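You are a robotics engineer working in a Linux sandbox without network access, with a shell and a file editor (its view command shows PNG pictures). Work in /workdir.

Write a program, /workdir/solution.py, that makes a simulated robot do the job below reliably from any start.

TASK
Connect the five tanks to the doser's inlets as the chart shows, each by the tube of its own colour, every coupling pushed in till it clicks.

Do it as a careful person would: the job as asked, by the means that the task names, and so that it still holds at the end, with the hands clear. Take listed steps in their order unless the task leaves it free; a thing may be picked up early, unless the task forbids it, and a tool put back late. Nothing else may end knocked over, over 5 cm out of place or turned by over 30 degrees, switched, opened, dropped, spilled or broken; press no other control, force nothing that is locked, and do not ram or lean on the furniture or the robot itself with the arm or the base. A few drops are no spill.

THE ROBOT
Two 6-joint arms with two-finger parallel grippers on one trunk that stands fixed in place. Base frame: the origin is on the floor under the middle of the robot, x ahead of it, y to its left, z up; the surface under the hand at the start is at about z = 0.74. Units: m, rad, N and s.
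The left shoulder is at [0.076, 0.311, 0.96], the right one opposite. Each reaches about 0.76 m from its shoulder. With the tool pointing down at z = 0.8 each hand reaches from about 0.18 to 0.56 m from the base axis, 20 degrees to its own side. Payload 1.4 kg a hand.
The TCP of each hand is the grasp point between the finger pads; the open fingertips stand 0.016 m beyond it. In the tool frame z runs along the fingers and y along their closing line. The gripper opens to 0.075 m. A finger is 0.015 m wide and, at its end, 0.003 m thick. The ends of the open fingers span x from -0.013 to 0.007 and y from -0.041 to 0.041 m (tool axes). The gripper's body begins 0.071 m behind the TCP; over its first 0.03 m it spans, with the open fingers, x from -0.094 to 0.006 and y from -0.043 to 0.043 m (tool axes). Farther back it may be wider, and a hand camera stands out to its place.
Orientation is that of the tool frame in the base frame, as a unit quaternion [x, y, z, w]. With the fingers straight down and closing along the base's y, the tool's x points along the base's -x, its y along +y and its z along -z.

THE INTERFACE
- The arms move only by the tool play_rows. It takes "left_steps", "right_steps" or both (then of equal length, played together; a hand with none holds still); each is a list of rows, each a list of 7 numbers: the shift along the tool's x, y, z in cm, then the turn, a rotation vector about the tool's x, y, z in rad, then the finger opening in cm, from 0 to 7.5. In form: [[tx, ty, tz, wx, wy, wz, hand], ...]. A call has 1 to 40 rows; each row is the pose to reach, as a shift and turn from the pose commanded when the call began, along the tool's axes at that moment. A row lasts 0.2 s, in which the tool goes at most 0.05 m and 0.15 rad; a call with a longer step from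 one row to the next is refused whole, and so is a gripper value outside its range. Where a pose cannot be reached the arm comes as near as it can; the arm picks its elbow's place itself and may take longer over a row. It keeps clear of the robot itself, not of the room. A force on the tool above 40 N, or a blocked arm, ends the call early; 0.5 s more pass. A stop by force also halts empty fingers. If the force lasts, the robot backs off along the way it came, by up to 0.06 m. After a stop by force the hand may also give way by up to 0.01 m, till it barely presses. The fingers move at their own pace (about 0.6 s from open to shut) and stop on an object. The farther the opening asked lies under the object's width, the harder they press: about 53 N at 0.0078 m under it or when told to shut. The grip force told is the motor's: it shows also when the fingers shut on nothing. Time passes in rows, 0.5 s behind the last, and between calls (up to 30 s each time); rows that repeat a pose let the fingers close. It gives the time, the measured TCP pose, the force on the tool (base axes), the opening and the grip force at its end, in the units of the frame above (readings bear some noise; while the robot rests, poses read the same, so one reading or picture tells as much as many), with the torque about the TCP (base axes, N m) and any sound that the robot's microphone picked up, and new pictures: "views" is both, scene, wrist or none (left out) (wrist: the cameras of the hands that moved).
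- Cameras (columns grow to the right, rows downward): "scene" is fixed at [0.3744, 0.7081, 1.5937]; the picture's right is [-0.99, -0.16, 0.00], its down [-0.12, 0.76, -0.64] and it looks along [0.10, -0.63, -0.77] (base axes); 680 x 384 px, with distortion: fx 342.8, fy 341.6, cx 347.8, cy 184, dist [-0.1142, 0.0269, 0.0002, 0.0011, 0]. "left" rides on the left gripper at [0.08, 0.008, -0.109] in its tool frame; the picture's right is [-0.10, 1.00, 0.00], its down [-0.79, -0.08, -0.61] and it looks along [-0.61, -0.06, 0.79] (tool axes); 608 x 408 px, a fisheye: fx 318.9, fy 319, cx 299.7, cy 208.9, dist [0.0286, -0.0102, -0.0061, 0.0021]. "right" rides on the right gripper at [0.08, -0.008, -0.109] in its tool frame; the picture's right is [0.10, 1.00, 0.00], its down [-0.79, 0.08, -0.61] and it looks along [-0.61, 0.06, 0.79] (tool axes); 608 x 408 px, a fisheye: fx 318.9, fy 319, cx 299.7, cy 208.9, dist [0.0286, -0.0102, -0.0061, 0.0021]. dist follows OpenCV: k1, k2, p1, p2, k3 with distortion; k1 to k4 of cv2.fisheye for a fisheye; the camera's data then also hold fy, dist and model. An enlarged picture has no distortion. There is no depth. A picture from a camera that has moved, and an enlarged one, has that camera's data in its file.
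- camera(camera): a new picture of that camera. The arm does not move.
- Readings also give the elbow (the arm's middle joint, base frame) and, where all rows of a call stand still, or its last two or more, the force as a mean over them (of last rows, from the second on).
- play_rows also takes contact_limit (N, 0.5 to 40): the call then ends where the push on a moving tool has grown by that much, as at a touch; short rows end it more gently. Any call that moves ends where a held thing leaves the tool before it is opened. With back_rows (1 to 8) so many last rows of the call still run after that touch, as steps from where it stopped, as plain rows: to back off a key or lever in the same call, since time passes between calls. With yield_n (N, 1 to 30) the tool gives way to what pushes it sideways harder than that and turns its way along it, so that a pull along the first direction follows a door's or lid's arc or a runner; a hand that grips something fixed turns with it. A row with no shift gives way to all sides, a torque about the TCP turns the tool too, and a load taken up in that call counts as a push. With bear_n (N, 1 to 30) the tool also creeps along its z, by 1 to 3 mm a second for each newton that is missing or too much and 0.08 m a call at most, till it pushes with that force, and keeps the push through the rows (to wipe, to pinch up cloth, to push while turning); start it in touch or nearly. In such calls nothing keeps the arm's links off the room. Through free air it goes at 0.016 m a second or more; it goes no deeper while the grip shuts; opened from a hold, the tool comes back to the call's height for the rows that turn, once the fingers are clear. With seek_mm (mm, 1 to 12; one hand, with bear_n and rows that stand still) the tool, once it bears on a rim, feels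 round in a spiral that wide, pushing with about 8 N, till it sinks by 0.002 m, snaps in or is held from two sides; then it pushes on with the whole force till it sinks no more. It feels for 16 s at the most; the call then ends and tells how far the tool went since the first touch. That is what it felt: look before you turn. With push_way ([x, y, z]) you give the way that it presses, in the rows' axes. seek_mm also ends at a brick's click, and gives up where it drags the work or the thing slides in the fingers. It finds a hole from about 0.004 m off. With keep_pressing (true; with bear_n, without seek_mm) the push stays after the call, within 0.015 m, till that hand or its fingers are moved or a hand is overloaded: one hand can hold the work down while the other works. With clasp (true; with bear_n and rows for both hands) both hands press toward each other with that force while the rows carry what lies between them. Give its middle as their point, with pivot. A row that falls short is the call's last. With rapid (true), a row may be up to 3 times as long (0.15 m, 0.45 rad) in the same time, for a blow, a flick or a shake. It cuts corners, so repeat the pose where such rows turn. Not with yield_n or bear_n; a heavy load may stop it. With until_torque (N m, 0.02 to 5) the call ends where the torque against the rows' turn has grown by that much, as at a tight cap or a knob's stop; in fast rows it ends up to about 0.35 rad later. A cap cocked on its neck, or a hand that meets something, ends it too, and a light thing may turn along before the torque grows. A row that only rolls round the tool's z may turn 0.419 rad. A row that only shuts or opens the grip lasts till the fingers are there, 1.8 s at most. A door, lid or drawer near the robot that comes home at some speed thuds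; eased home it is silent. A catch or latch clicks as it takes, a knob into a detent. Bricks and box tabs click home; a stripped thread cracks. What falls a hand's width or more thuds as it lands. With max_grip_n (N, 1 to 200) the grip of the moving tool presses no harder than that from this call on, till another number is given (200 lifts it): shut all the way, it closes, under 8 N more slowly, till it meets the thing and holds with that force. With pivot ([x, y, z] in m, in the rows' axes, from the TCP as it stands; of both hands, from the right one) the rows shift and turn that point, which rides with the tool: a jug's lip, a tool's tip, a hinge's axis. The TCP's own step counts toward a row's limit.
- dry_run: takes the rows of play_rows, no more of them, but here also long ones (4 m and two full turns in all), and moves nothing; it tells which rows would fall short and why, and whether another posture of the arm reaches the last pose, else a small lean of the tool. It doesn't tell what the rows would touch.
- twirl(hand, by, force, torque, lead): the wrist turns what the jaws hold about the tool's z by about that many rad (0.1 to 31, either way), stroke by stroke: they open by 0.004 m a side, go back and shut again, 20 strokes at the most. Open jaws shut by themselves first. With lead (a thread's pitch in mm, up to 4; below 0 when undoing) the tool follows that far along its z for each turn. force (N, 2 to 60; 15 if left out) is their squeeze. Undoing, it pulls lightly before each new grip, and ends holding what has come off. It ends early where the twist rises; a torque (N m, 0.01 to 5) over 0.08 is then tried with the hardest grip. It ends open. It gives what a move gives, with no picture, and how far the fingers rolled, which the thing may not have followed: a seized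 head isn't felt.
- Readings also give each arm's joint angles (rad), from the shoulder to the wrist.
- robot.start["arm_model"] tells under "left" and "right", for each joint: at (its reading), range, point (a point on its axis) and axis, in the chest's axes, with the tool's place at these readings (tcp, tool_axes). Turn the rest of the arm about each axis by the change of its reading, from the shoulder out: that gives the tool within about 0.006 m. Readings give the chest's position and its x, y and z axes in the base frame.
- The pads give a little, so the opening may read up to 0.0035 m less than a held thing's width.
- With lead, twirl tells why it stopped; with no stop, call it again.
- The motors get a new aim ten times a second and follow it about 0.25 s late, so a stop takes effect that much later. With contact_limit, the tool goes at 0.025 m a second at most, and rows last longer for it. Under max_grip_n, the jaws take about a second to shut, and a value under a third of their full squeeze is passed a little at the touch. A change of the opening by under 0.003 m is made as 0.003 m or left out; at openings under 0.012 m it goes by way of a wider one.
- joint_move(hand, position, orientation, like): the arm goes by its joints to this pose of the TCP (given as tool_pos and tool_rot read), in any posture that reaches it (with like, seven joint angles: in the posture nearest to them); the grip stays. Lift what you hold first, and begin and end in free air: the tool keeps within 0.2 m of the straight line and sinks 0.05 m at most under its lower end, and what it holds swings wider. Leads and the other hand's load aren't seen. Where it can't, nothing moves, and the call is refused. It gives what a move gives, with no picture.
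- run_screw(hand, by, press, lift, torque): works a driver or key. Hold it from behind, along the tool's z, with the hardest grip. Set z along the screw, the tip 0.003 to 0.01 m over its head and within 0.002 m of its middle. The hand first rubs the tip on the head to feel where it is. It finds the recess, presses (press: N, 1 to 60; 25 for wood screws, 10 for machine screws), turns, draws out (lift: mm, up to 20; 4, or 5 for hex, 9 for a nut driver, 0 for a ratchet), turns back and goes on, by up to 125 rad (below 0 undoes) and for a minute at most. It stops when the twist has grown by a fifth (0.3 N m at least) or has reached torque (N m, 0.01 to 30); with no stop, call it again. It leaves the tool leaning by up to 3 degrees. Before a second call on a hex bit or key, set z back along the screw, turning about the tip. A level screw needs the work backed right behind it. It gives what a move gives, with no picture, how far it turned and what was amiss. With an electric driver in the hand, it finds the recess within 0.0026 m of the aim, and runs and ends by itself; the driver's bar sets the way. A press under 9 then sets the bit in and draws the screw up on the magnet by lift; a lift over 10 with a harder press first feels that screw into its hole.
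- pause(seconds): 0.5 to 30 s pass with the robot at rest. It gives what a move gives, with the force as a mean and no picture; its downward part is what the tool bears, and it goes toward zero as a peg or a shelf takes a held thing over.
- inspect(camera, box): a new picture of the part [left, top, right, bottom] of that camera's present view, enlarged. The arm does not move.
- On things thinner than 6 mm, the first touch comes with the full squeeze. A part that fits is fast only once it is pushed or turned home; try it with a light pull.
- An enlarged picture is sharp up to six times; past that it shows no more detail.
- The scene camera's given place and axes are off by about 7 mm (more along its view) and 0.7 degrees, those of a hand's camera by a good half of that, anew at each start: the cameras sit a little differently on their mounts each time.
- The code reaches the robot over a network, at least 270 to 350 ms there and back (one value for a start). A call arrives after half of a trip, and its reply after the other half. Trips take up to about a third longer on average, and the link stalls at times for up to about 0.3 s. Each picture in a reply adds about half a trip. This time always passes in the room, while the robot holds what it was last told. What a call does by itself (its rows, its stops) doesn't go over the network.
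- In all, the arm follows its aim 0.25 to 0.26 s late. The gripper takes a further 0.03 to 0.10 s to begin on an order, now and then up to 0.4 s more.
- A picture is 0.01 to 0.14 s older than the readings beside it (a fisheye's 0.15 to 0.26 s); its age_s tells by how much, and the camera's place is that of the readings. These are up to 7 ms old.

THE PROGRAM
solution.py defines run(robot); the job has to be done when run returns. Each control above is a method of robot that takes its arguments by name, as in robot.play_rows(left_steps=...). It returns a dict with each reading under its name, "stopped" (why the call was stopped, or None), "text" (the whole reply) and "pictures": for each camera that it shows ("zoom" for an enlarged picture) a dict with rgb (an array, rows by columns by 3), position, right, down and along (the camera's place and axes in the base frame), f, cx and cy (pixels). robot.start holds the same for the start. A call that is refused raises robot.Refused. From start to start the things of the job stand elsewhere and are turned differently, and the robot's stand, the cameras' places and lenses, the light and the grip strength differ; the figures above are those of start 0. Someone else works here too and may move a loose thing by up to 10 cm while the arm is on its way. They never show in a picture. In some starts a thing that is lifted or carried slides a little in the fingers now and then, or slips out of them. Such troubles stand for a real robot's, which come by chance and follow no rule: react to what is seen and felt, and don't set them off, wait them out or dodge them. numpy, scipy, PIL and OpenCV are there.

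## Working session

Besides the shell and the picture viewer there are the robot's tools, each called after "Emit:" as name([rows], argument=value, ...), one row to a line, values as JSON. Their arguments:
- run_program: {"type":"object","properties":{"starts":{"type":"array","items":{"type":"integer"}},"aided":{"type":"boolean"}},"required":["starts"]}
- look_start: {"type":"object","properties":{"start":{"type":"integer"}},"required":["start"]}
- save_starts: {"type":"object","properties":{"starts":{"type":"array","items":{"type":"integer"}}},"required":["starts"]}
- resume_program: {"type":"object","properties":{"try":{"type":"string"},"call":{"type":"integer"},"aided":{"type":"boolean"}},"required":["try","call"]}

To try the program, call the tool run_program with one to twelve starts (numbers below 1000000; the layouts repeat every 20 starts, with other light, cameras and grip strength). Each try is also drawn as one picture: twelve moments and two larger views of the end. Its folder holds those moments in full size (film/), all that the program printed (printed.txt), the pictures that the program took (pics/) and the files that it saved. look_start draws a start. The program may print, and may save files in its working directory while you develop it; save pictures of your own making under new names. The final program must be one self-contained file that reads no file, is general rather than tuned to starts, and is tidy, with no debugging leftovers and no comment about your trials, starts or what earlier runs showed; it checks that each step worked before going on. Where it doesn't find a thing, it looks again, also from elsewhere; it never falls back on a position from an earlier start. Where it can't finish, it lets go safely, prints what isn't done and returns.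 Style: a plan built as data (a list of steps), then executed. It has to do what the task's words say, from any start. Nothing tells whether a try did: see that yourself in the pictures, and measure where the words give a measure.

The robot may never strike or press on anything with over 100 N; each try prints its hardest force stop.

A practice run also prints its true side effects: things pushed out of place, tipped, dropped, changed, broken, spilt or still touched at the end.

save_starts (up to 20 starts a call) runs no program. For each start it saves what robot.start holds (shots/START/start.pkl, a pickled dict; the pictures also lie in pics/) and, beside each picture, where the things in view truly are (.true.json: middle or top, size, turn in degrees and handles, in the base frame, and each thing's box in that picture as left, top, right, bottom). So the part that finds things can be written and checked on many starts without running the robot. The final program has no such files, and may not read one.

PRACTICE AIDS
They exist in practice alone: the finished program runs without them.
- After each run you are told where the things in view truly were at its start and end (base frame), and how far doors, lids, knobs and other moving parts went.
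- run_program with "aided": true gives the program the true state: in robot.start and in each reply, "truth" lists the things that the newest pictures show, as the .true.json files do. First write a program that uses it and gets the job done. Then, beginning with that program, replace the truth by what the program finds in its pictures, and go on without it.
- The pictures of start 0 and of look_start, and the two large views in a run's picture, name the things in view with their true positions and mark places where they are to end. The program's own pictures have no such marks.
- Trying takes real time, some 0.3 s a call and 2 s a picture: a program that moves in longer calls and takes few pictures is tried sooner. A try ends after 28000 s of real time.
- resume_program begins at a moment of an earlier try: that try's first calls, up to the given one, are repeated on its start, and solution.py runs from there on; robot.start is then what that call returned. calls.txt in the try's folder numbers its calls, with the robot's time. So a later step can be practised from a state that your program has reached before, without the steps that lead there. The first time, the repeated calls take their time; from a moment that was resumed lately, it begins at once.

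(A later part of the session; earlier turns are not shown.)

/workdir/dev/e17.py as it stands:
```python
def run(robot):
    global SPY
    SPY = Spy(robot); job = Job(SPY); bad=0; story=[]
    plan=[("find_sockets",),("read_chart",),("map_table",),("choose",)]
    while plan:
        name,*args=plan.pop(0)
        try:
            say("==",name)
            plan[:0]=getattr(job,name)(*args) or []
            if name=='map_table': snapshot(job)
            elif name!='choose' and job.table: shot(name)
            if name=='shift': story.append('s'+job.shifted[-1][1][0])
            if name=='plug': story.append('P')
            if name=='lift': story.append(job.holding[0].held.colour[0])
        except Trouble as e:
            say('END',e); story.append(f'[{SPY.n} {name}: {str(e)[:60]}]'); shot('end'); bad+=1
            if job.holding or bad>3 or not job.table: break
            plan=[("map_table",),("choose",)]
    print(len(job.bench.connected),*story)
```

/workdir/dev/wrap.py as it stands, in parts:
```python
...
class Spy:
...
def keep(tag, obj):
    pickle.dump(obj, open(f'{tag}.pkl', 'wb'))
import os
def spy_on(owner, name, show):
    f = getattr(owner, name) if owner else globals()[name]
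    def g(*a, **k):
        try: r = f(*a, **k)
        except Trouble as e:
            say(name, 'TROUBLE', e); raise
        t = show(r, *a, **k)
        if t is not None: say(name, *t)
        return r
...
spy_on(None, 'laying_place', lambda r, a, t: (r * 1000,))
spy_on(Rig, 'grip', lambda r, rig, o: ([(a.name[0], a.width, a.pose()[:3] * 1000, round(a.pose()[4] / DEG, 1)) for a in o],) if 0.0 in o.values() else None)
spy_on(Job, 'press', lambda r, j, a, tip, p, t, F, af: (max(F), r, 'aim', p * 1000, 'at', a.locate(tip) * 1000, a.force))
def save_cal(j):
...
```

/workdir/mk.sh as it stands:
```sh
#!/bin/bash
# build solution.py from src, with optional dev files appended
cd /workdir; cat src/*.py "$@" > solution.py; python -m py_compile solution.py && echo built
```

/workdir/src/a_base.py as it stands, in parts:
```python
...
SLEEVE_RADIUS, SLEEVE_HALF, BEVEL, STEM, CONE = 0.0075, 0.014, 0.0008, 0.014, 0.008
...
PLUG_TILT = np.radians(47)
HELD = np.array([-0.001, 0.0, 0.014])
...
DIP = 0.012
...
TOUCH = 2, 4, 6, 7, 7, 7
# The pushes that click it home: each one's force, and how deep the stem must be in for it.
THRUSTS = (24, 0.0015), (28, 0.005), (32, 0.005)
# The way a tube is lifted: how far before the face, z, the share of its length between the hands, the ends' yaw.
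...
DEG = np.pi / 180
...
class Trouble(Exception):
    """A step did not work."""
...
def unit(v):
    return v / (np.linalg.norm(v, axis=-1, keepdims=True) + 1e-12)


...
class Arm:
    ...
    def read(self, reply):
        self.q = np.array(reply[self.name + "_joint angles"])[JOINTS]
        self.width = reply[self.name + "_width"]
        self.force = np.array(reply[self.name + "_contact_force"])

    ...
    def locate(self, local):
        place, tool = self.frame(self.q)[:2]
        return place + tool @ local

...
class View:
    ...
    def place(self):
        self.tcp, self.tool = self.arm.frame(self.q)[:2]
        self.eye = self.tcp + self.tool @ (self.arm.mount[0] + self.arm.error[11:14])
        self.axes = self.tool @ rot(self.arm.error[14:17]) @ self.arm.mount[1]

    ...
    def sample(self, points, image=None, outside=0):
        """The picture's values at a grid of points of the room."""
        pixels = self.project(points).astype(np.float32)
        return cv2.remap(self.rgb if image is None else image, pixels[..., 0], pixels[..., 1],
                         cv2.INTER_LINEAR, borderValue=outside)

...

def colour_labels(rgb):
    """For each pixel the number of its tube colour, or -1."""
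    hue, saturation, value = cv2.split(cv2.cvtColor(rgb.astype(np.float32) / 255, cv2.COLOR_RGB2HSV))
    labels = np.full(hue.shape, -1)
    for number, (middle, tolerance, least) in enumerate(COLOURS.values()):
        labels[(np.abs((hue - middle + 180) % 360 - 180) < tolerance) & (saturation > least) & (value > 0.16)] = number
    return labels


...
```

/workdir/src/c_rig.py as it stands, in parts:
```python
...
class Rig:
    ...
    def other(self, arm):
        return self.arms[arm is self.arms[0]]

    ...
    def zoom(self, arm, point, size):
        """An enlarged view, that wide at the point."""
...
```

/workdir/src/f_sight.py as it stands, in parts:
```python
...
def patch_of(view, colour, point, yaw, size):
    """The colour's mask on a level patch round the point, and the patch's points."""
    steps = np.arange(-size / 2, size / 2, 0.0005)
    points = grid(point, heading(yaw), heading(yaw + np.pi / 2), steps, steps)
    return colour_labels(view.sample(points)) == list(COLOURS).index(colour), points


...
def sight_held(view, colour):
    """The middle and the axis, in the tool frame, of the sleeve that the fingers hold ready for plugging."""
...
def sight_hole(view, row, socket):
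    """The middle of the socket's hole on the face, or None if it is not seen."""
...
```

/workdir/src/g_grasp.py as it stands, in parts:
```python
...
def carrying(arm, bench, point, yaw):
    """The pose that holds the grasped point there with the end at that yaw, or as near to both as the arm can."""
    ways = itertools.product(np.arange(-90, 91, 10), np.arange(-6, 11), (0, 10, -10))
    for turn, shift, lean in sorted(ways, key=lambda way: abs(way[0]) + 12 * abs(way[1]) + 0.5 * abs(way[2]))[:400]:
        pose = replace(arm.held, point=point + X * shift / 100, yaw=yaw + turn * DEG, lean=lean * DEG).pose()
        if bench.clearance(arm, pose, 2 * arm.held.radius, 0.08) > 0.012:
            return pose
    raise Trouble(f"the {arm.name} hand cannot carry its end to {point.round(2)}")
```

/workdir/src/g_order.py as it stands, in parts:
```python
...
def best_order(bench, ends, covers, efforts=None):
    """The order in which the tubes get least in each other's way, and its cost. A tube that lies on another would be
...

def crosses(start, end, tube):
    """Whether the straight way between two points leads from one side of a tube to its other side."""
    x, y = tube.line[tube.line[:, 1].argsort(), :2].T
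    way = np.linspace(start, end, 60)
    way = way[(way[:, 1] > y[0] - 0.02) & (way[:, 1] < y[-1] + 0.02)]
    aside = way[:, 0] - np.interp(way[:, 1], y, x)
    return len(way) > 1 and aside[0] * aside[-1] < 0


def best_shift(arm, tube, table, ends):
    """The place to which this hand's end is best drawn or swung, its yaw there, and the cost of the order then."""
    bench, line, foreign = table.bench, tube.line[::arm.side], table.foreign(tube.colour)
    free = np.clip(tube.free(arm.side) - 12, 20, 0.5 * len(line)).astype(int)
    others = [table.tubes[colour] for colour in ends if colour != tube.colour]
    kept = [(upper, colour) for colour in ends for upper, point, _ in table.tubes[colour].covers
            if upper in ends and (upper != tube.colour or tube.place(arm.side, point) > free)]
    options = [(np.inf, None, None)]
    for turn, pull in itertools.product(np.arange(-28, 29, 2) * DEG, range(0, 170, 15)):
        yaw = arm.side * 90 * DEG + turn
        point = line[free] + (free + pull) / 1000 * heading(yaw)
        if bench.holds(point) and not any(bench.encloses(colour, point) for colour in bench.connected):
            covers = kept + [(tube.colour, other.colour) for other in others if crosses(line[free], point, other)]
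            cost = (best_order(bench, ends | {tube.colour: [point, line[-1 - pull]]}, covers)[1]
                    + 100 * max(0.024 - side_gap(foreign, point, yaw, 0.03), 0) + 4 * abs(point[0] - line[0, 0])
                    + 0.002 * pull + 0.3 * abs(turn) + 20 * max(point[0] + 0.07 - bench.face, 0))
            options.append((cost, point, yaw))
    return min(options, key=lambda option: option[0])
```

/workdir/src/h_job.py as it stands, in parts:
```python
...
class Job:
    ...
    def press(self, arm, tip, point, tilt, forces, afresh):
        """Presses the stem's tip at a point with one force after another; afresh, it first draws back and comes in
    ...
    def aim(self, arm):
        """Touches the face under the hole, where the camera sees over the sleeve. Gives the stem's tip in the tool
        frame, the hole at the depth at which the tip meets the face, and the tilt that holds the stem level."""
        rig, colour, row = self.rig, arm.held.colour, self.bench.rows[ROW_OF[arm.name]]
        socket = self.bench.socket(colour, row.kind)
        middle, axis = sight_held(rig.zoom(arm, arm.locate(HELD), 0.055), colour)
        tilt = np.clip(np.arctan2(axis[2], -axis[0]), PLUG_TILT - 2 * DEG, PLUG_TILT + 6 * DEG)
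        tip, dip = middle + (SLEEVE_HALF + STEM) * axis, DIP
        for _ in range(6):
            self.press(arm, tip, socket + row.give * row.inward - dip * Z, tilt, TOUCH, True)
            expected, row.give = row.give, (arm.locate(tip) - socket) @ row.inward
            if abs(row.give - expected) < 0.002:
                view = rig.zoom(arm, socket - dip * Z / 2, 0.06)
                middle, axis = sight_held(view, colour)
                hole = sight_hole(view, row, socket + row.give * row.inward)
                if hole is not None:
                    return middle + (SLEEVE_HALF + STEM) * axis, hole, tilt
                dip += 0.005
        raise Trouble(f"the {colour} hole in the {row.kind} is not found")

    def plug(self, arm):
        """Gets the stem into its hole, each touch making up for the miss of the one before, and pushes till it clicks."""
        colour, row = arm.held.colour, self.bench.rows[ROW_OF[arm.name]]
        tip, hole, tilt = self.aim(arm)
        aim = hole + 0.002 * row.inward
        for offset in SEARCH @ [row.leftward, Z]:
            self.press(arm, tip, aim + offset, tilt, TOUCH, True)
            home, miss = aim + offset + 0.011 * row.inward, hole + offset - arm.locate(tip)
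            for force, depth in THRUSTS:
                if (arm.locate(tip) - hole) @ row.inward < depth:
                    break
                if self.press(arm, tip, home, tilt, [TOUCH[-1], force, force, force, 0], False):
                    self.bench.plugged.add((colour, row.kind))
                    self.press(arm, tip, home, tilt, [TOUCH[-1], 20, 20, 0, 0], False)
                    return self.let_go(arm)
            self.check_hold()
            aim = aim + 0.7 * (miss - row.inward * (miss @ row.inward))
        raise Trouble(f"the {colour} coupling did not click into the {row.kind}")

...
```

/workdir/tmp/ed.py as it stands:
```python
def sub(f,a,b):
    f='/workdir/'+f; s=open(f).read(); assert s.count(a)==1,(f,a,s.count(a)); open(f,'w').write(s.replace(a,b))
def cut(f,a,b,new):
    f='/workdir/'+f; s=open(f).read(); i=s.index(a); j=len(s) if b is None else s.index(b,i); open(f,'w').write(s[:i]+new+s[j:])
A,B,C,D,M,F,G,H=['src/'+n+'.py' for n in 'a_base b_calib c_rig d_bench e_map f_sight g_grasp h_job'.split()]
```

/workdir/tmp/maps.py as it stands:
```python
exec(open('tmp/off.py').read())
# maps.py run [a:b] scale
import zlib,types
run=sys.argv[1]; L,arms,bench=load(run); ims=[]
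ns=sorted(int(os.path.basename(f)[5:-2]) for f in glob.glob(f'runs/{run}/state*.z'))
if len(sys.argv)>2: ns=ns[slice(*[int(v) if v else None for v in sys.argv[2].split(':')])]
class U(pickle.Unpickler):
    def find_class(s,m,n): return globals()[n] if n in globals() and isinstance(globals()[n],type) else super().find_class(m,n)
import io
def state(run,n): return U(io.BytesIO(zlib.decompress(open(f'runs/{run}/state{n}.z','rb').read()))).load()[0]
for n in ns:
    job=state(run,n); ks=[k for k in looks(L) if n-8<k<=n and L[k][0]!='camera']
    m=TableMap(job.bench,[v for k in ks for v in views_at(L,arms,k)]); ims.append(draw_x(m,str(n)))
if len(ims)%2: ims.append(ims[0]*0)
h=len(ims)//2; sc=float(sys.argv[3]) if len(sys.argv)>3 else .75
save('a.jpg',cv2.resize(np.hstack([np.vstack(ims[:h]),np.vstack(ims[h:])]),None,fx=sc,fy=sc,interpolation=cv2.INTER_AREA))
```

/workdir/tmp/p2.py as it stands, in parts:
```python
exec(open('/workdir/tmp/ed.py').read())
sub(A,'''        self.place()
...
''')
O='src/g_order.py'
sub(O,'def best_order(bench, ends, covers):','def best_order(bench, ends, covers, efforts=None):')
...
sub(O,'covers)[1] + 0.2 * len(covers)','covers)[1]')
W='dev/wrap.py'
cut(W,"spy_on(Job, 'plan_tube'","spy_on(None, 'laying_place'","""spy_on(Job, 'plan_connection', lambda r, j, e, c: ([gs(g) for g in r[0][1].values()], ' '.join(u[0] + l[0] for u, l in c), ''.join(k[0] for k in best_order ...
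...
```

View /workdir/tmp/a.jpg

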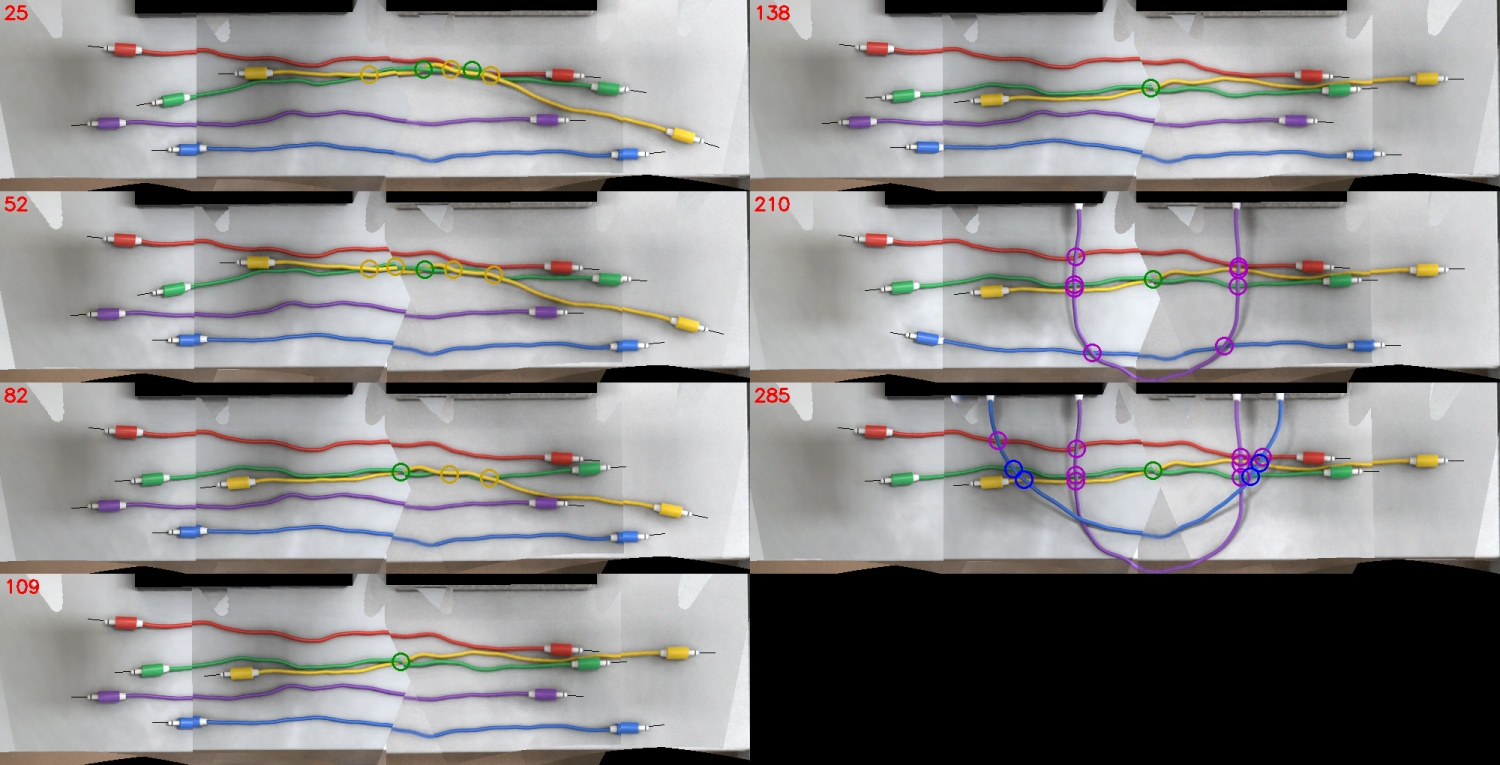

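View /workdir/tmp/b.jpg

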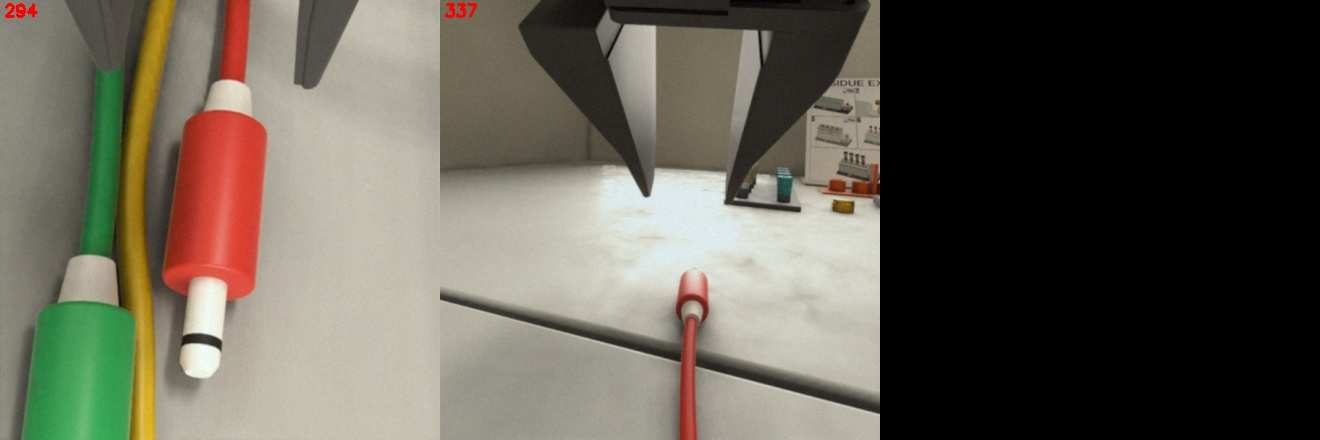

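```bash
cd /workdir && cat > tmp/p3.py <<'E'
exec(open('/workdir/tmp/ed.py').read())
O='src/g_order.py'
sub(A,'''def colour_labels(rgb):
    """For each pixel the number of its tube colour, or -1."""''','''def colour_labels(rgb, strength=1.0):
    """For each pixel the number of its tube colour, or -1. With less strength, paler colours count too."""''')
sub(A,'(saturation > least)','(saturation > strength * least)')
sub(F,'return colour_labels(view.sample(points)) == list','return colour_labels(view.sample(points), 0.55) == list')
sub(A,'''# The pushes that click it home: each one's force, and how deep the stem must be in for it.
THRUSTS = (24, 0.0015), (28, 0.005), (32, 0.005)''','''# The pushes that click it home: each one's force, how deep the stem must be in for it, and by how many degrees the
# hand rocks for it, since a stem that is not level jams half way.
THRUSTS = (24, 0.0015, 0), (26, 0.004, 5), (26, 0.004, -3), (28, 0.004, 9), (32, 0.004, 2)
TILTS = PLUG_TILT - 3 * np.pi / 180, PLUG_TILT + 14 * np.pi / 180''')
cut(H,'''        middle, axis = sight_held(rig.zoom(arm, arm.locate(HELD), 0.055), colour)''','''    def plug''','''
        def stem(view):
            middle, axis = sight_held(view, colour)
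            return middle + (SLEEVE_HALF + STEM) * axis, np.clip(np.arctan2(axis[2], -axis[0]), *TILTS)

        (tip, tilt), dip = stem(rig.zoom(arm, arm.locate(HELD), 0.055)), DIP
        for _ in range(6):
            self.press(arm, tip, socket + row.give * row.inward - dip * Z, tilt, TOUCH, True)
            expected, row.give = row.give, (arm.locate(tip) - socket) @ row.inward
            if abs(row.give - expected) < 0.002:
                view = rig.zoom(arm, socket - dip * Z / 2, 0.06)
                hole = sight_hole(view, row, socket + row.give * row.inward)
                if hole is not None:
                    return hole, *stem(view)
                dip += 0.005
        raise Trouble(f"the {colour} hole in the {row.kind} is not found")

''')
sub(H,'''Gives the stem's tip in the tool
        frame, the hole at the depth at which the tip meets the face, and the tilt that holds the stem level."""''','''Gives the hole at the depth at
        which the stem's tip meets the face, that tip in the tool frame, and the tilt that holds the stem level."""''')
sub(H,'tip, hole, tilt = self.aim(arm)','hole, tip, tilt = self.aim(arm)')
sub(H,'for force, depth in THRUSTS:','for force, depth, rock in THRUSTS:')
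sub(H,'''                if self.press(arm, tip, home, tilt, [TOUCH[-1], force, force, force, 0], False):
                    self.bench.plugged.add((colour, row.kind))
                    self.press(arm, tip, home, tilt, [TOUCH[-1], 20, 20, 0, 0], False)''','''                rocked = np.clip(tilt + rock * DEG, *TILTS)
                if self.press(arm, tip, home, rocked, [0, TOUCH[-1], force, force, force, 0], False):
                    self.bench.plugged.add((colour, row.kind))
                    self.press(arm, tip, home, rocked, [TOUCH[-1], 20, 20, 0, 0], False)''')
sub(G,'np.arange(-6, 11), (0, 10, -10))','np.arange(-6, 15), (0, 10, -10))')
sub(G,'0.5 * abs(way[2]))[:400]:','0.5 * abs(way[2])):')
cut(O,'def crosses','def best_shift','''def lies_on(start, end, tube):
    """Whether a piece that is laid straight between two points comes to lie on a tube."""
    x, y = tube.line[tube.line[:, 1].argsort(), :2].T
    way = np.linspace(start, end, 60)
    beside = (way[:, 1] > y[0] - 0.02) & (way[:, 1] < y[-1] + 0.02)
    aside = way[:, 0] - np.interp(way[:, 1], y, x)
    return beside.any() and (aside[beside][0] * aside[beside][-1] < 0 or (np.abs(aside) < 0.005)[20:][beside[20:]].any())


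''')
sub(O,'if crosses(line','if lies_on(line')
sub(O,'''    kept = [(upper, colour) for colour in ends for upper, point, _ in table.tubes[colour].covers
            if upper in ends and (upper != tube.colour or tube.place(arm.side, point) > free)]
''','''    covers = [(upper, colour, tube.place(arm.side, point) if upper == tube.colour else free)
              for colour in ends for upper, point, _ in table.tubes[colour].covers if upper in ends]
''')
sub(O,'''            covers = kept + [(tube.colour, other.colour) for other in others if lies_on(line[free], point, other)]
            cost = (best_order(bench, ends | {tube.colour: [point, line[-1 - pull]]}, covers)[1]''','''            swung = abs(np.cross(unit(line[0] - line[free]), point - line[0])[2]) > 0.025
            after = [(upper, lower) for upper, lower, place in covers if place >= free or not swung]
            after += [(tube.colour, other.colour) for other in others if lies_on(line[free], point, other)
                      and (swung or (tube.colour, other.colour) not in after)]
            cost = (best_order(bench, ends | {tube.colour: [point, line[-1 - pull]]}, after)[1]''')
W='dev/wrap.py'
sub(W,"def g(*a, **k):\n","def g(*a, **k):\n        if name.startswith('sight_s') or name.startswith('sight_t'): ARGS.append((name, SPY.n, copy.deepcopy(a[1:]))); keep('args', ARGS)\n")
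sub(W,"import os\n","import os\nARGS = []\n")
sub(W,"(max(F), r, 'aim', p * 1000, 'at', a.locate(tip) * 1000, a.force)","(max(F), r, round(t / DEG), 'aim', p * 1000, 'at', a.locate(tip) * 1000, a.force)")
E
python tmp/p3.py && ./mk.sh dev/wrap.py dev/e17.py
```

```text
built
```

Emit:
run_program(starts=[1,7,14,3], aided=true)

```text
start 1: the program ran to its end; ended at 414 s after 231 calls; force stops 0; side effects: none; picture: runs/025_start1/film.png
truly, at the start (base frame, m): green tube middle [0.412, 0.091, 0.75]; green coupling middle [0.446, 0.379, 0.747], turned -174.0 degrees; green coupling middle [0.337, -0.192, 0.747], turned 162.0 degrees; yellow tube middle [0.387, 0.153, 0.744]; yellow coupling middle [0.38, 0.441, 0.752], turned -11.0 degrees; yellow coupling middle [0.406, -0.138, 0.747], turned 0.0 degrees; blue tube middle [0.275, 0.147, 0.743]; blue coupling middle [0.276, 0.441, 0.747], turned 0.0 degrees; blue coupling middle [0.274, -0.146, 0.747], turned 0.0 degrees; red tube middle [0.409, 0.236, 0.744]; red coupling middle [0.431, 0.528, 0.748], turned -10.0 degrees; red coupling middle [0.418, -0.057, 0.747], turned 5.0 degrees; purple tube middle [0.388, 0.318, 0.744]; purple coupling middle [0.373, 0.61, 0.748], turned 1.0 degrees; purple coupling middle [0.436, 0.032, 0.748], turned 20.0 degrees; filter column middle [0.338, -0.629, 0.782], turned -180.0 degrees
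truly, at the end (base frame, m): green tube middle [0.417, 0.091, 0.749]; green coupling middle [0.448, 0.382, 0.747], turned 0.0 degrees; green coupling middle [0.352, -0.194, 0.748], turned -13.0 degrees; yellow tube middle [0.409, 0.304, 0.745]; yellow coupling middle [0.404, 0.597, 0.748], turned 1.0 degrees; yellow coupling middle [0.402, 0.012, 0.747], turned -3.0 degrees; blue tube middle [0.325, 0.175, 0.763]; blue coupling middle [0.444, 0.365, 0.79], turned -90.0 degrees; blue coupling middle [0.444, -0.015, 0.79], turned 91.0 degrees; red tube middle [0.417, 0.332, 0.743]; red coupling middle [0.44, 0.622, 0.748], turned -10.0 degrees; red coupling middle [0.416, 0.04, 0.747], turned -4.0 degrees; purple tube middle [0.388, 0.32, 0.744]; purple coupling middle [0.378, 0.611, 0.747], turned 0.0 degrees; purple coupling middle [0.442, 0.034, 0.748], turned 16.0 degrees
1 sy sb b P P [196 take: the right hand missed its tube] [227 take: the right hand missed its tube] [229 map_table: the right hand cannot reach [0.3 0.  1. ]] [230 map_table: the right hand cannot reach [0.3 0.  1. ]]

start 7: the program ran to its end; ended at 893 s after 503 calls; force stops 0; side effects: purple feed b is still touched; picture: runs/025_start7/film.png
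truly, at the start (base frame, m): green tube middle [0.375, -0.032, 0.744]; green coupling middle [0.425, 0.256, 0.747], turned -13.0 degrees; green coupling middle [0.339, -0.323, 0.747], turned -8.0 degrees; yellow tube middle [0.436, 0.035, 0.743]; yellow coupling middle [0.446, 0.328, 0.747], turned -2.0 degrees; yellow coupling middle [0.429, -0.257, 0.747], turned -1.0 degrees; blue tube middle [0.266, 0.025, 0.743]; blue coupling middle [0.259, 0.318, 0.747], turned 1.0 degrees; blue coupling middle [0.272, -0.268, 0.747], turned 1.0 degrees; red tube middle [0.4, 0.169, 0.744]; red coupling middle [0.46, 0.456, 0.747], turned -11.0 degrees; red coupling middle [0.337, -0.117, 0.747], turned -17.0 degrees; purple tube middle [0.322, 0.07, 0.743]; purple coupling middle [0.34, 0.363, 0.747], turned -3.0 degrees; purple coupling middle [0.306, -0.222, 0.747], turned -3.0 degrees
truly, at the end (base frame, m): green tube middle [0.328, 0.124, 0.766]; green coupling middle [0.444, 0.319, 0.79], turned 91.0 degrees; green coupling middle [0.444, -0.065, 0.79], turned -90.0 degrees; yellow tube middle [0.436, 0.035, 0.743]; yellow coupling middle [0.446, 0.328, 0.748], turned -2.0 degrees; yellow coupling middle [0.428, -0.257, 0.748], turned -1.0 degrees; blue tube middle [0.323, 0.024, 0.766]; blue coupling middle [0.444, 0.215, 0.79], turned -90.0 degrees; blue coupling middle [0.444, -0.165, 0.79], turned 90.0 degrees; red tube middle [0.322, -0.024, 0.764]; red coupling middle [0.444, 0.163, 0.79], turned -90.0 degrees; red coupling middle [0.444, -0.215, 0.79], turned 90.0 degrees; purple tube middle [0.296, -0.006, 0.76]; purple coupling middle [0.444, 0.111, 0.79], turned -91.0 degrees; purple coupling middle [0.43, -0.127, 0.781], turned 93.0 degrees
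3 sg sg sg [112 take: a pose was out of reach] [123 take: a pose was out of reach] [135 take: a pose was out of reach] r P P g P P b P P p P [502 plug: the purple coupling did not click into the doser]

start 14: the program ran to its end; ended at 990 s after 545 calls; force stops 0; side effects: none; picture: runs/025_start14/film.png
truly, at the start (base frame, m): green tube middle [0.429, -0.082, 0.744]; green coupling middle [0.487, 0.205, 0.748], turned -15.0 degrees; green coupling middle [0.381, -0.371, 0.748], turned -9.0 degrees; yellow tube middle [0.479, 0.057, 0.743]; yellow coupling middle [0.473, 0.35, 0.747], turned 3.0 degrees; yellow coupling middle [0.482, -0.236, 0.747], turned 1.0 degrees; blue tube middle [0.379, -0.001, 0.744]; blue coupling middle [0.406, 0.289, 0.747], turned -1.0 degrees; blue coupling middle [0.358, -0.292, 0.747], turned 6.0 degrees; red tube middle [0.397, 0.06, 0.743]; red coupling middle [0.392, 0.353, 0.747], turned 0.0 degrees; red coupling middle [0.415, -0.233, 0.748], turned 4.0 degrees; purple tube middle [0.46, 0.142, 0.743]; purple coupling middle [0.458, 0.435, 0.747], turned 0.0 degrees; purple coupling middle [0.464, -0.151, 0.747], turned 1.0 degrees
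truly, at the end (base frame, m): green tube middle [0.375, 0.129, 0.769]; green coupling middle [0.494, 0.319, 0.79], turned -89.0 degrees; green coupling middle [0.494, -0.065, 0.79], turned 90.0 degrees; yellow tube middle [0.358, 0.124, 0.761]; yellow coupling middle [0.494, 0.267, 0.79], turned -90.0 degrees; yellow coupling middle [0.494, -0.015, 0.79], turned 90.0 degrees; blue tube middle [0.373, 0.025, 0.767]; blue coupling middle [0.494, 0.215, 0.79], turned -90.0 degrees; blue coupling middle [0.494, -0.165, 0.79], turned 90.0 degrees; red tube middle [0.373, -0.023, 0.769]; red coupling middle [0.494, 0.163, 0.79], turned -90.0 degrees; red coupling middle [0.494, -0.215, 0.79], turned 90.0 degrees; purple tube middle [0.352, 0.004, 0.759]; purple coupling middle [0.494, 0.111, 0.79], turned -90.0 degrees; purple coupling middle [0.494, -0.115, 0.79], turned 90.0 degrees
5 sg sg sr p P P y P P b P P g P P r P P

start 3: the program ran to its end; ended at 583 s after 339 calls; force stops 0; side effects: purple feed b is still touched; picture: runs/025_start3/film.png
truly, at the start (base frame, m): green tube middle [0.411, -0.051, 0.744]; green coupling middle [0.373, 0.239, 0.747], turned 3.0 degrees; green coupling middle [0.434, -0.34, 0.747], turned -4.0 degrees; yellow tube middle [0.488, 0.04, 0.746]; yellow coupling middle [0.477, 0.332, 0.748], turned 6.0 degrees; yellow coupling middle [0.482, -0.253, 0.748], turned -2.0 degrees; blue tube middle [0.32, 0.04, 0.743]; blue coupling middle [0.318, 0.333, 0.747], turned 0.0 degrees; blue coupling middle [0.322, -0.253, 0.747], turned 0.0 degrees; red tube middle [0.491, 0.164, 0.745]; red coupling middle [0.502, 0.456, 0.748], turned -3.0 degrees; red coupling middle [0.47, -0.127, 0.748],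 turned -8.0 degrees; purple tube middle [0.424, 0.038, 0.743]; purple coupling middle [0.446, 0.328, 0.747], turned 1.0 degrees; purple coupling middle [0.38, -0.25, 0.747], turned -7.0 degrees
truly, at the end (base frame, m): green tube middle [0.379, 0.117, 0.776]; green coupling middle [0.494, 0.319, 0.79], turned -89.0 degrees; green coupling middle [0.493, -0.065, 0.79], turned 89.0 degrees; yellow tube middle [0.448, 0.068, 0.744]; yellow coupling middle [0.39, 0.354, 0.748], turned 6.0 degrees; yellow coupling middle [0.491, -0.221, 0.748], turned -1.0 degrees; blue tube middle [0.374, 0.032, 0.778]; blue coupling middle [0.494, 0.215, 0.79], turned -90.0 degrees; blue coupling middle [0.494, -0.165, 0.79], turned 89.0 degrees; red tube middle [0.473, 0.22, 0.743]; red coupling middle [0.515, 0.508, 0.748], turned -13.0 degrees; red coupling middle [0.465, -0.071, 0.748], turned 2.0 degrees; purple tube middle [0.337, 0.169, 0.775]; purple coupling middle [0.453, 0.246, 0.755], turned -107.0 degrees; purple coupling middle [0.341, -0.068, 0.836], turned 9.0 degrees
2 sy sg sg g P P b P P p [338 regrasp: the purple coupling is not where it was]
```

```bash
cd /workdir && sed -i 's/round(a.pose()\[4\] \/ DEG, 1))/int(a.pose()[4] \/ DEG))/' dev/wrap.py; cat > tmp/lg.sh <<'E'
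#!/bin/bash
# lg.sh run from to
awk -v a=$2 -v b=$3 '{n=substr($1,2,length($1)-2)+0} n>=a&&n<=b' /workdir/runs/$1/dev.txt | sed 's/np.float64//g;s/array//g;s/  */ /g;s/(the readings are.*//;s/; the commanded.*//' | grep -v "== choose\|== map" | cut -c1-${4:-200}
E
chmod +x tmp/lg.sh; tmp/lg.sh 025_start1 170 231; echo; tmp/lg.sh 025_start7 100 150; python tmp/maps.py 025_start1
```

```text
[176] plan_shift 8.9
[176] plan_connection ['purple [372 610] yaw 93 reach 0 t47 l0 o25 c-1.0', 'purple [435 34] yaw -75 reach 0 F t0 l-20 o22 c19.8'] yr pr yr pr gr py gy gp gpyr
[176] == take
[179] sight_sleeve l [370.5 610.6 748.4] 92 true ([373, 611, 748], 2.0, 90)
[180] sight_sleeve r [433.9 35.6 746. ] -75 true ([437, 34, 748], 16.0, 87)
[184] sight_sleeve l [368.9 611.8 748.9] 93 true ([373, 611, 748], 2.0, 90)
[185] sight_sleeve r [432.5 37.6 747.1] -75 true ([437, 34, 748], 16.0, 87)
[191] grip [('l', 0.0135, ([369.5, 602.5, 755.5]), (47.6)), ('r', 0.0, ([434.4, 37.8, 767.6]), (-0.2))]
[196] END the right hand missed its tube
[206] plan_shift 8.8
[206] plan_connection ['purple [374 610] yaw 91 reach 0 t47 l0 o24 c-1.0', 'purple [413 110] yaw -72 reach 8 F t0 l-10 o12 c22.8'] yr yr pr gr py gy gp gpyr
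[206] == take
[209] sight_sleeve l [371.3 612.5 748.2] 91 true ([373, 612, 748], 1.0, 90)
[210] sight_tube r [-2.2 -0.7 0. ] 3
[214] sight_sleeve l [370.9 612.6 748.3] 91 true ([373, 612, 748], 1.0, 90)
[215] sight_tube r [0.5 0.2 0. ] 1
[222] grip [('l', 0.0132, ([374. , 603.5, 756. ]), (47.5)), ('r', 0.0, ([411.8, 111.5, 763.2]), (0.5))]
[227] END the right hand missed its tube
[229] END the right hand cannot reach [0.3 0. 1. ]
[230] END the right hand cannot reach [0.3 0. 1. ]

[110] plan_shift 54.4 ['red [371 2] yaw -107 reach 12 F t0 l-0 o15 c3.2'] [ 400.7 -197.5] -90
[110] == take
[111] !! ['right hand out of reach, approached as far as the arm can: row 10 (row 10: the arm would meet the other arm; short by 0.003 m and 0.017 rad)']
[112] END a pose was out of reach
[121] plan_shift 54.4 ['red [371 -9] yaw -105 reach 11 F t0 l-0 o13 c3.5'] [ 399.7 -199. ] -90
[121] == take
[122] !! ['right hand out of reach, approached as far as the arm can: row 12 (row 12: the arm would meet the other arm; short by 0.024 m and 0.122 rad)']
[123] END a pose was out of reach
[133] plan_shift 54.4 ['red [373 0] yaw -107 reach 12 F t0 l-0 o15 c3.6'] [ 400.6 -198.5] -90
[133] == take
[134] !! ['right hand out of reach, approached as far as the arm can: row 10 (row 10: the arm would meet the other arm; short by 0.004 m and 0.017 rad)']
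[135] END a pose was out of reach
[144] plan_shift 54.4
[144] plan_connection ['red [457 459] yaw 75 reach 0 t0 l-0 o33 c0.0', 'red [373 0] yaw -107 reach 12 F t0 l-0 o15 c3.6'] gr rg rg rbpgy
[144] == take
[147] sight_sleeve l [455.6 456.8 745.7] 78 true ([459, 457, 748], -12.0, 90)
[148] sight_tube r [ 1.1 -0.3 0. ] -1
```

View /workdir/tmp/a.jpg

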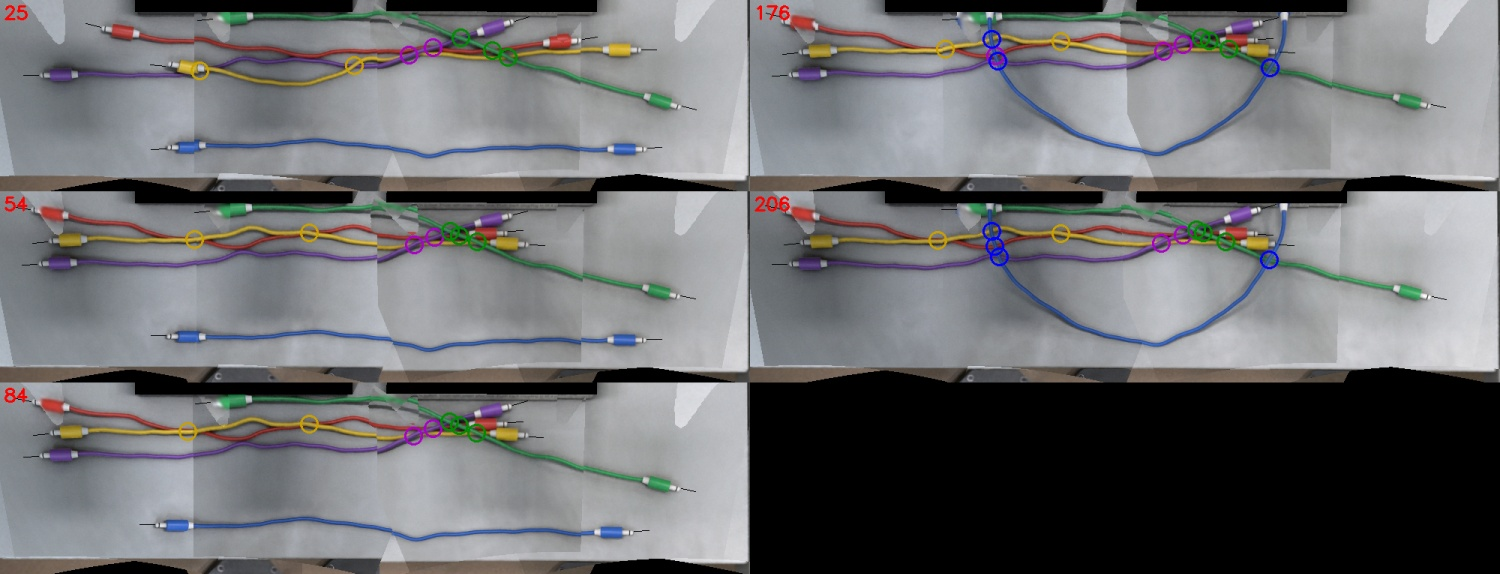

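```bash
cd /workdir && tmp/lg.sh 025_start7 425 503 130 | grep -v "sight_sleeve\|== take" | head -48; tmp/lg.sh 025_start3 290 340; python tmp/maps.py 025_start7 0:9 .6; cp tmp/a.jpg tmp/b.jpg; python tmp/maps.py 025_start3 0:9 .6;  python -c "
import cv2,numpy as np; cv2.imwrite('/workdir/tmp/a.jpg',np.vstack([cv2.imread('/workdir/tmp/b.jpg'),cv2.imread('/workdir/tmp/a.jpg')]))"
```

```text
[431] plan_shift 0.0
[431] plan_connection ['purple [321 371] yaw 77 reach 0 t47 l0 o33 c-1.0', 'purple [ 289 -205] yaw -86 reach 0 t0 l0 o33 c0.0'] py
[445] !! ["stopped in row 4 (left hand): the force on the tool changed by as much as was asked
[447] grip [('l', 0.0134, ([310.7, 362.6, 756.7]), (47.4)), ('r', 0.0134, ([ 294.5, -205. , 759.8]), (-0.2))]
[449] == lift
[453] == regrasp
[453] resting_place purple [ 336 -388] yaw -90 reach 0 t47 l0 o34 c0.0
[473] grip [('r', 0.0133, ([ 351.6, -376.1, 760.8]), (46.9))]
[475] == present
[479] == plug
[480] sight_held [-3.7 -0.1 12.8] tilt 47.1 yaw 0.1 at [402.2 114.9 796.8] true ([402, 111, 794], -90.0, 90)
[481] press 7 False 47 aim [454.9 113.7 778.5] at [456.7 115.2 783.3] [-10.1 0.5 2.5]
[482] sight_hole [456.7 117.9 792.7]
[482] sight_held [-3.8 -0.1 12.9] tilt 47.0 yaw 0.1 at [431.9 114.8 783. ] true ([430, 108, 780], -90.0, 90)
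[483] press 7 False 47 aim [458.7 117.9 792.7] at [460.5 117.7 793.1] [-6.1 0.5 -2.3]
[484] press 24 False 47 aim [469.7 118. 792.7] at [464.9 117.1 792.6] [-5. 1.4 2.7]
[485] !! ['heard: snap']
[485] press 26 True 52 aim [469.7 118. 792.7] at [469.4 116.3 794.2] [-0.9 -0.6 0. ]
[486] press 20 False 52 aim [469.7 118. 792.7] at [468.9 116.9 793.3] [-3.5 0.1 4.8]
[489] == plug
[490] sight_held [ 1.6 1.7 17.1] tilt 46.6 yaw 3.0 at [ 407. -112.2 797.8] true ([403, -114, 797], 94.0, 92)
[491] press 7 False 47 aim [ 460.5 -113.8 777.4] at [ 464.9 -113.3 791.2] [-6.3 -0.7 -0.8]
[492] press 7 False 47 aim [ 464.9 -113.8 777.4] at [ 465.9 -112.9 790. ] [-8.1 -0.6 0.7]
[493] sight_hole [ 465.9 -122.8 787. ]
[493] sight_held [ 1.6 1.6 17.1] tilt 45.5 yaw 1.9 at [ 440.9 -114.7 790. ] true ([435, -116, 789], 93.0, 92)
[494] press 7 False 45 aim [ 467.9 -122.8 787. ] at [ 462.4 -120.1 793.9] [-11.5 -0.5 0.3]
[495] press 7 False 45 aim [ 467.9 -124.6 782.1] at [ 462.2 -123.4 788.5] [-11. -0.1 1.4]
[496] press 7 False 45 aim [ 467.9 -124.2 781.1] at [ 462.6 -123.7 787.8] [-10.3 -1.3 1.7]
[497] press 7 False 45 aim [ 467.9 -123.6 783. ] at [ 461.5 -122.4 787.7] [-9.7 -0.3 0.5]
[498] press 7 False 45 aim [ 467.9 -123.8 779.2] at [ 461.9 -121.7 784.1] [-9.7 0.9 0.9]
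[499] press 7 False 45 aim [ 467.9 -122.1 782. ] at [ 462. -121.9 789.1] [-9.9 0.4 0.6]
[500] press 7 False 45 aim [ 467.9 -126. 780.5] at [ 462.4 -124.8 786.5] [-10. 0.1 0.1]
[501] press 7 False 45 aim [ 467.9 -123.8 785.9] at [ 462.5 -122.4 792.4] [-12.9 -0.4 2.1]
[502] press 7 False 45 aim [ 467.9 -124.1 775.6] at [ 461.9 -123.7 781.4] [-10.3 -0.8 0.1]
[502] END the purple coupling did not click into the doser
[290] press 26 False 52 aim [ 519.7 -166.1 792.9] at [ 514.7 -165.3 791.7] [-7.6 -0.8 6.5]
[291] press 26 False 44 aim [ 519.7 -166.1 792.9] at [ 514.8 -165.4 789.7] [-5.8 -0.2 3.8]
[292] press 28 False 56 aim [ 519.7 -166.1 792.9] at [ 513.5 -165.9 791.8] [-4.9 0.8 6.7]
[293] !! ['heard: snap', 'stopped in row 15 (right hand): the arm was blocked
[293] press 32 True 49 aim [ 519.7 -166.1 792.9] at [ 517.9 -166.4 791.3] [-1.7 1. 0. ]
[294] press 20 False 49 aim [ 519.7 -166.1 792.9] at [ 519.1 -166.5 791.6] [-4.3 0.4 4.4]
[306] plan_shift 0.2
[306] plan_connection ['purple [440 129] yaw 93 reach 20 F t0 l0 o16 c8.4', 'purple [ 380 -245] yaw -98 reach 0 t0 l0 o33 c0.0'] yr yrp
[306] == take
[309] sight_tube l [2.1 0.1 0. ] -1
[310] sight_sleeve r [ 378.3 -248.3 748. ] -97 true ([380, -250, 748], -7.0, 90)
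[314] sight_tube l [-1.3 -0. 0. ] -1
[315] sight_sleeve r [ 377.5 -247.5 748.2] -96 true ([380, -250, 748], -7.0, 90)
[322] grip [('l', 0.0034, ([441.9, 130.8, 754.3]), (-0.1)), ('r', 0.0136, ([ 374.9, -244.5, 755. ]), (-0.4))]
[324] == lift
[328] == regrasp
[328] resting_place purple [334 489] yaw 90 reach 0 t47 l0 o34 c0.0
[338] sight_sleeve TROUBLE the purple coupling is not where it was
[338] END the purple coupling is not where it was
```

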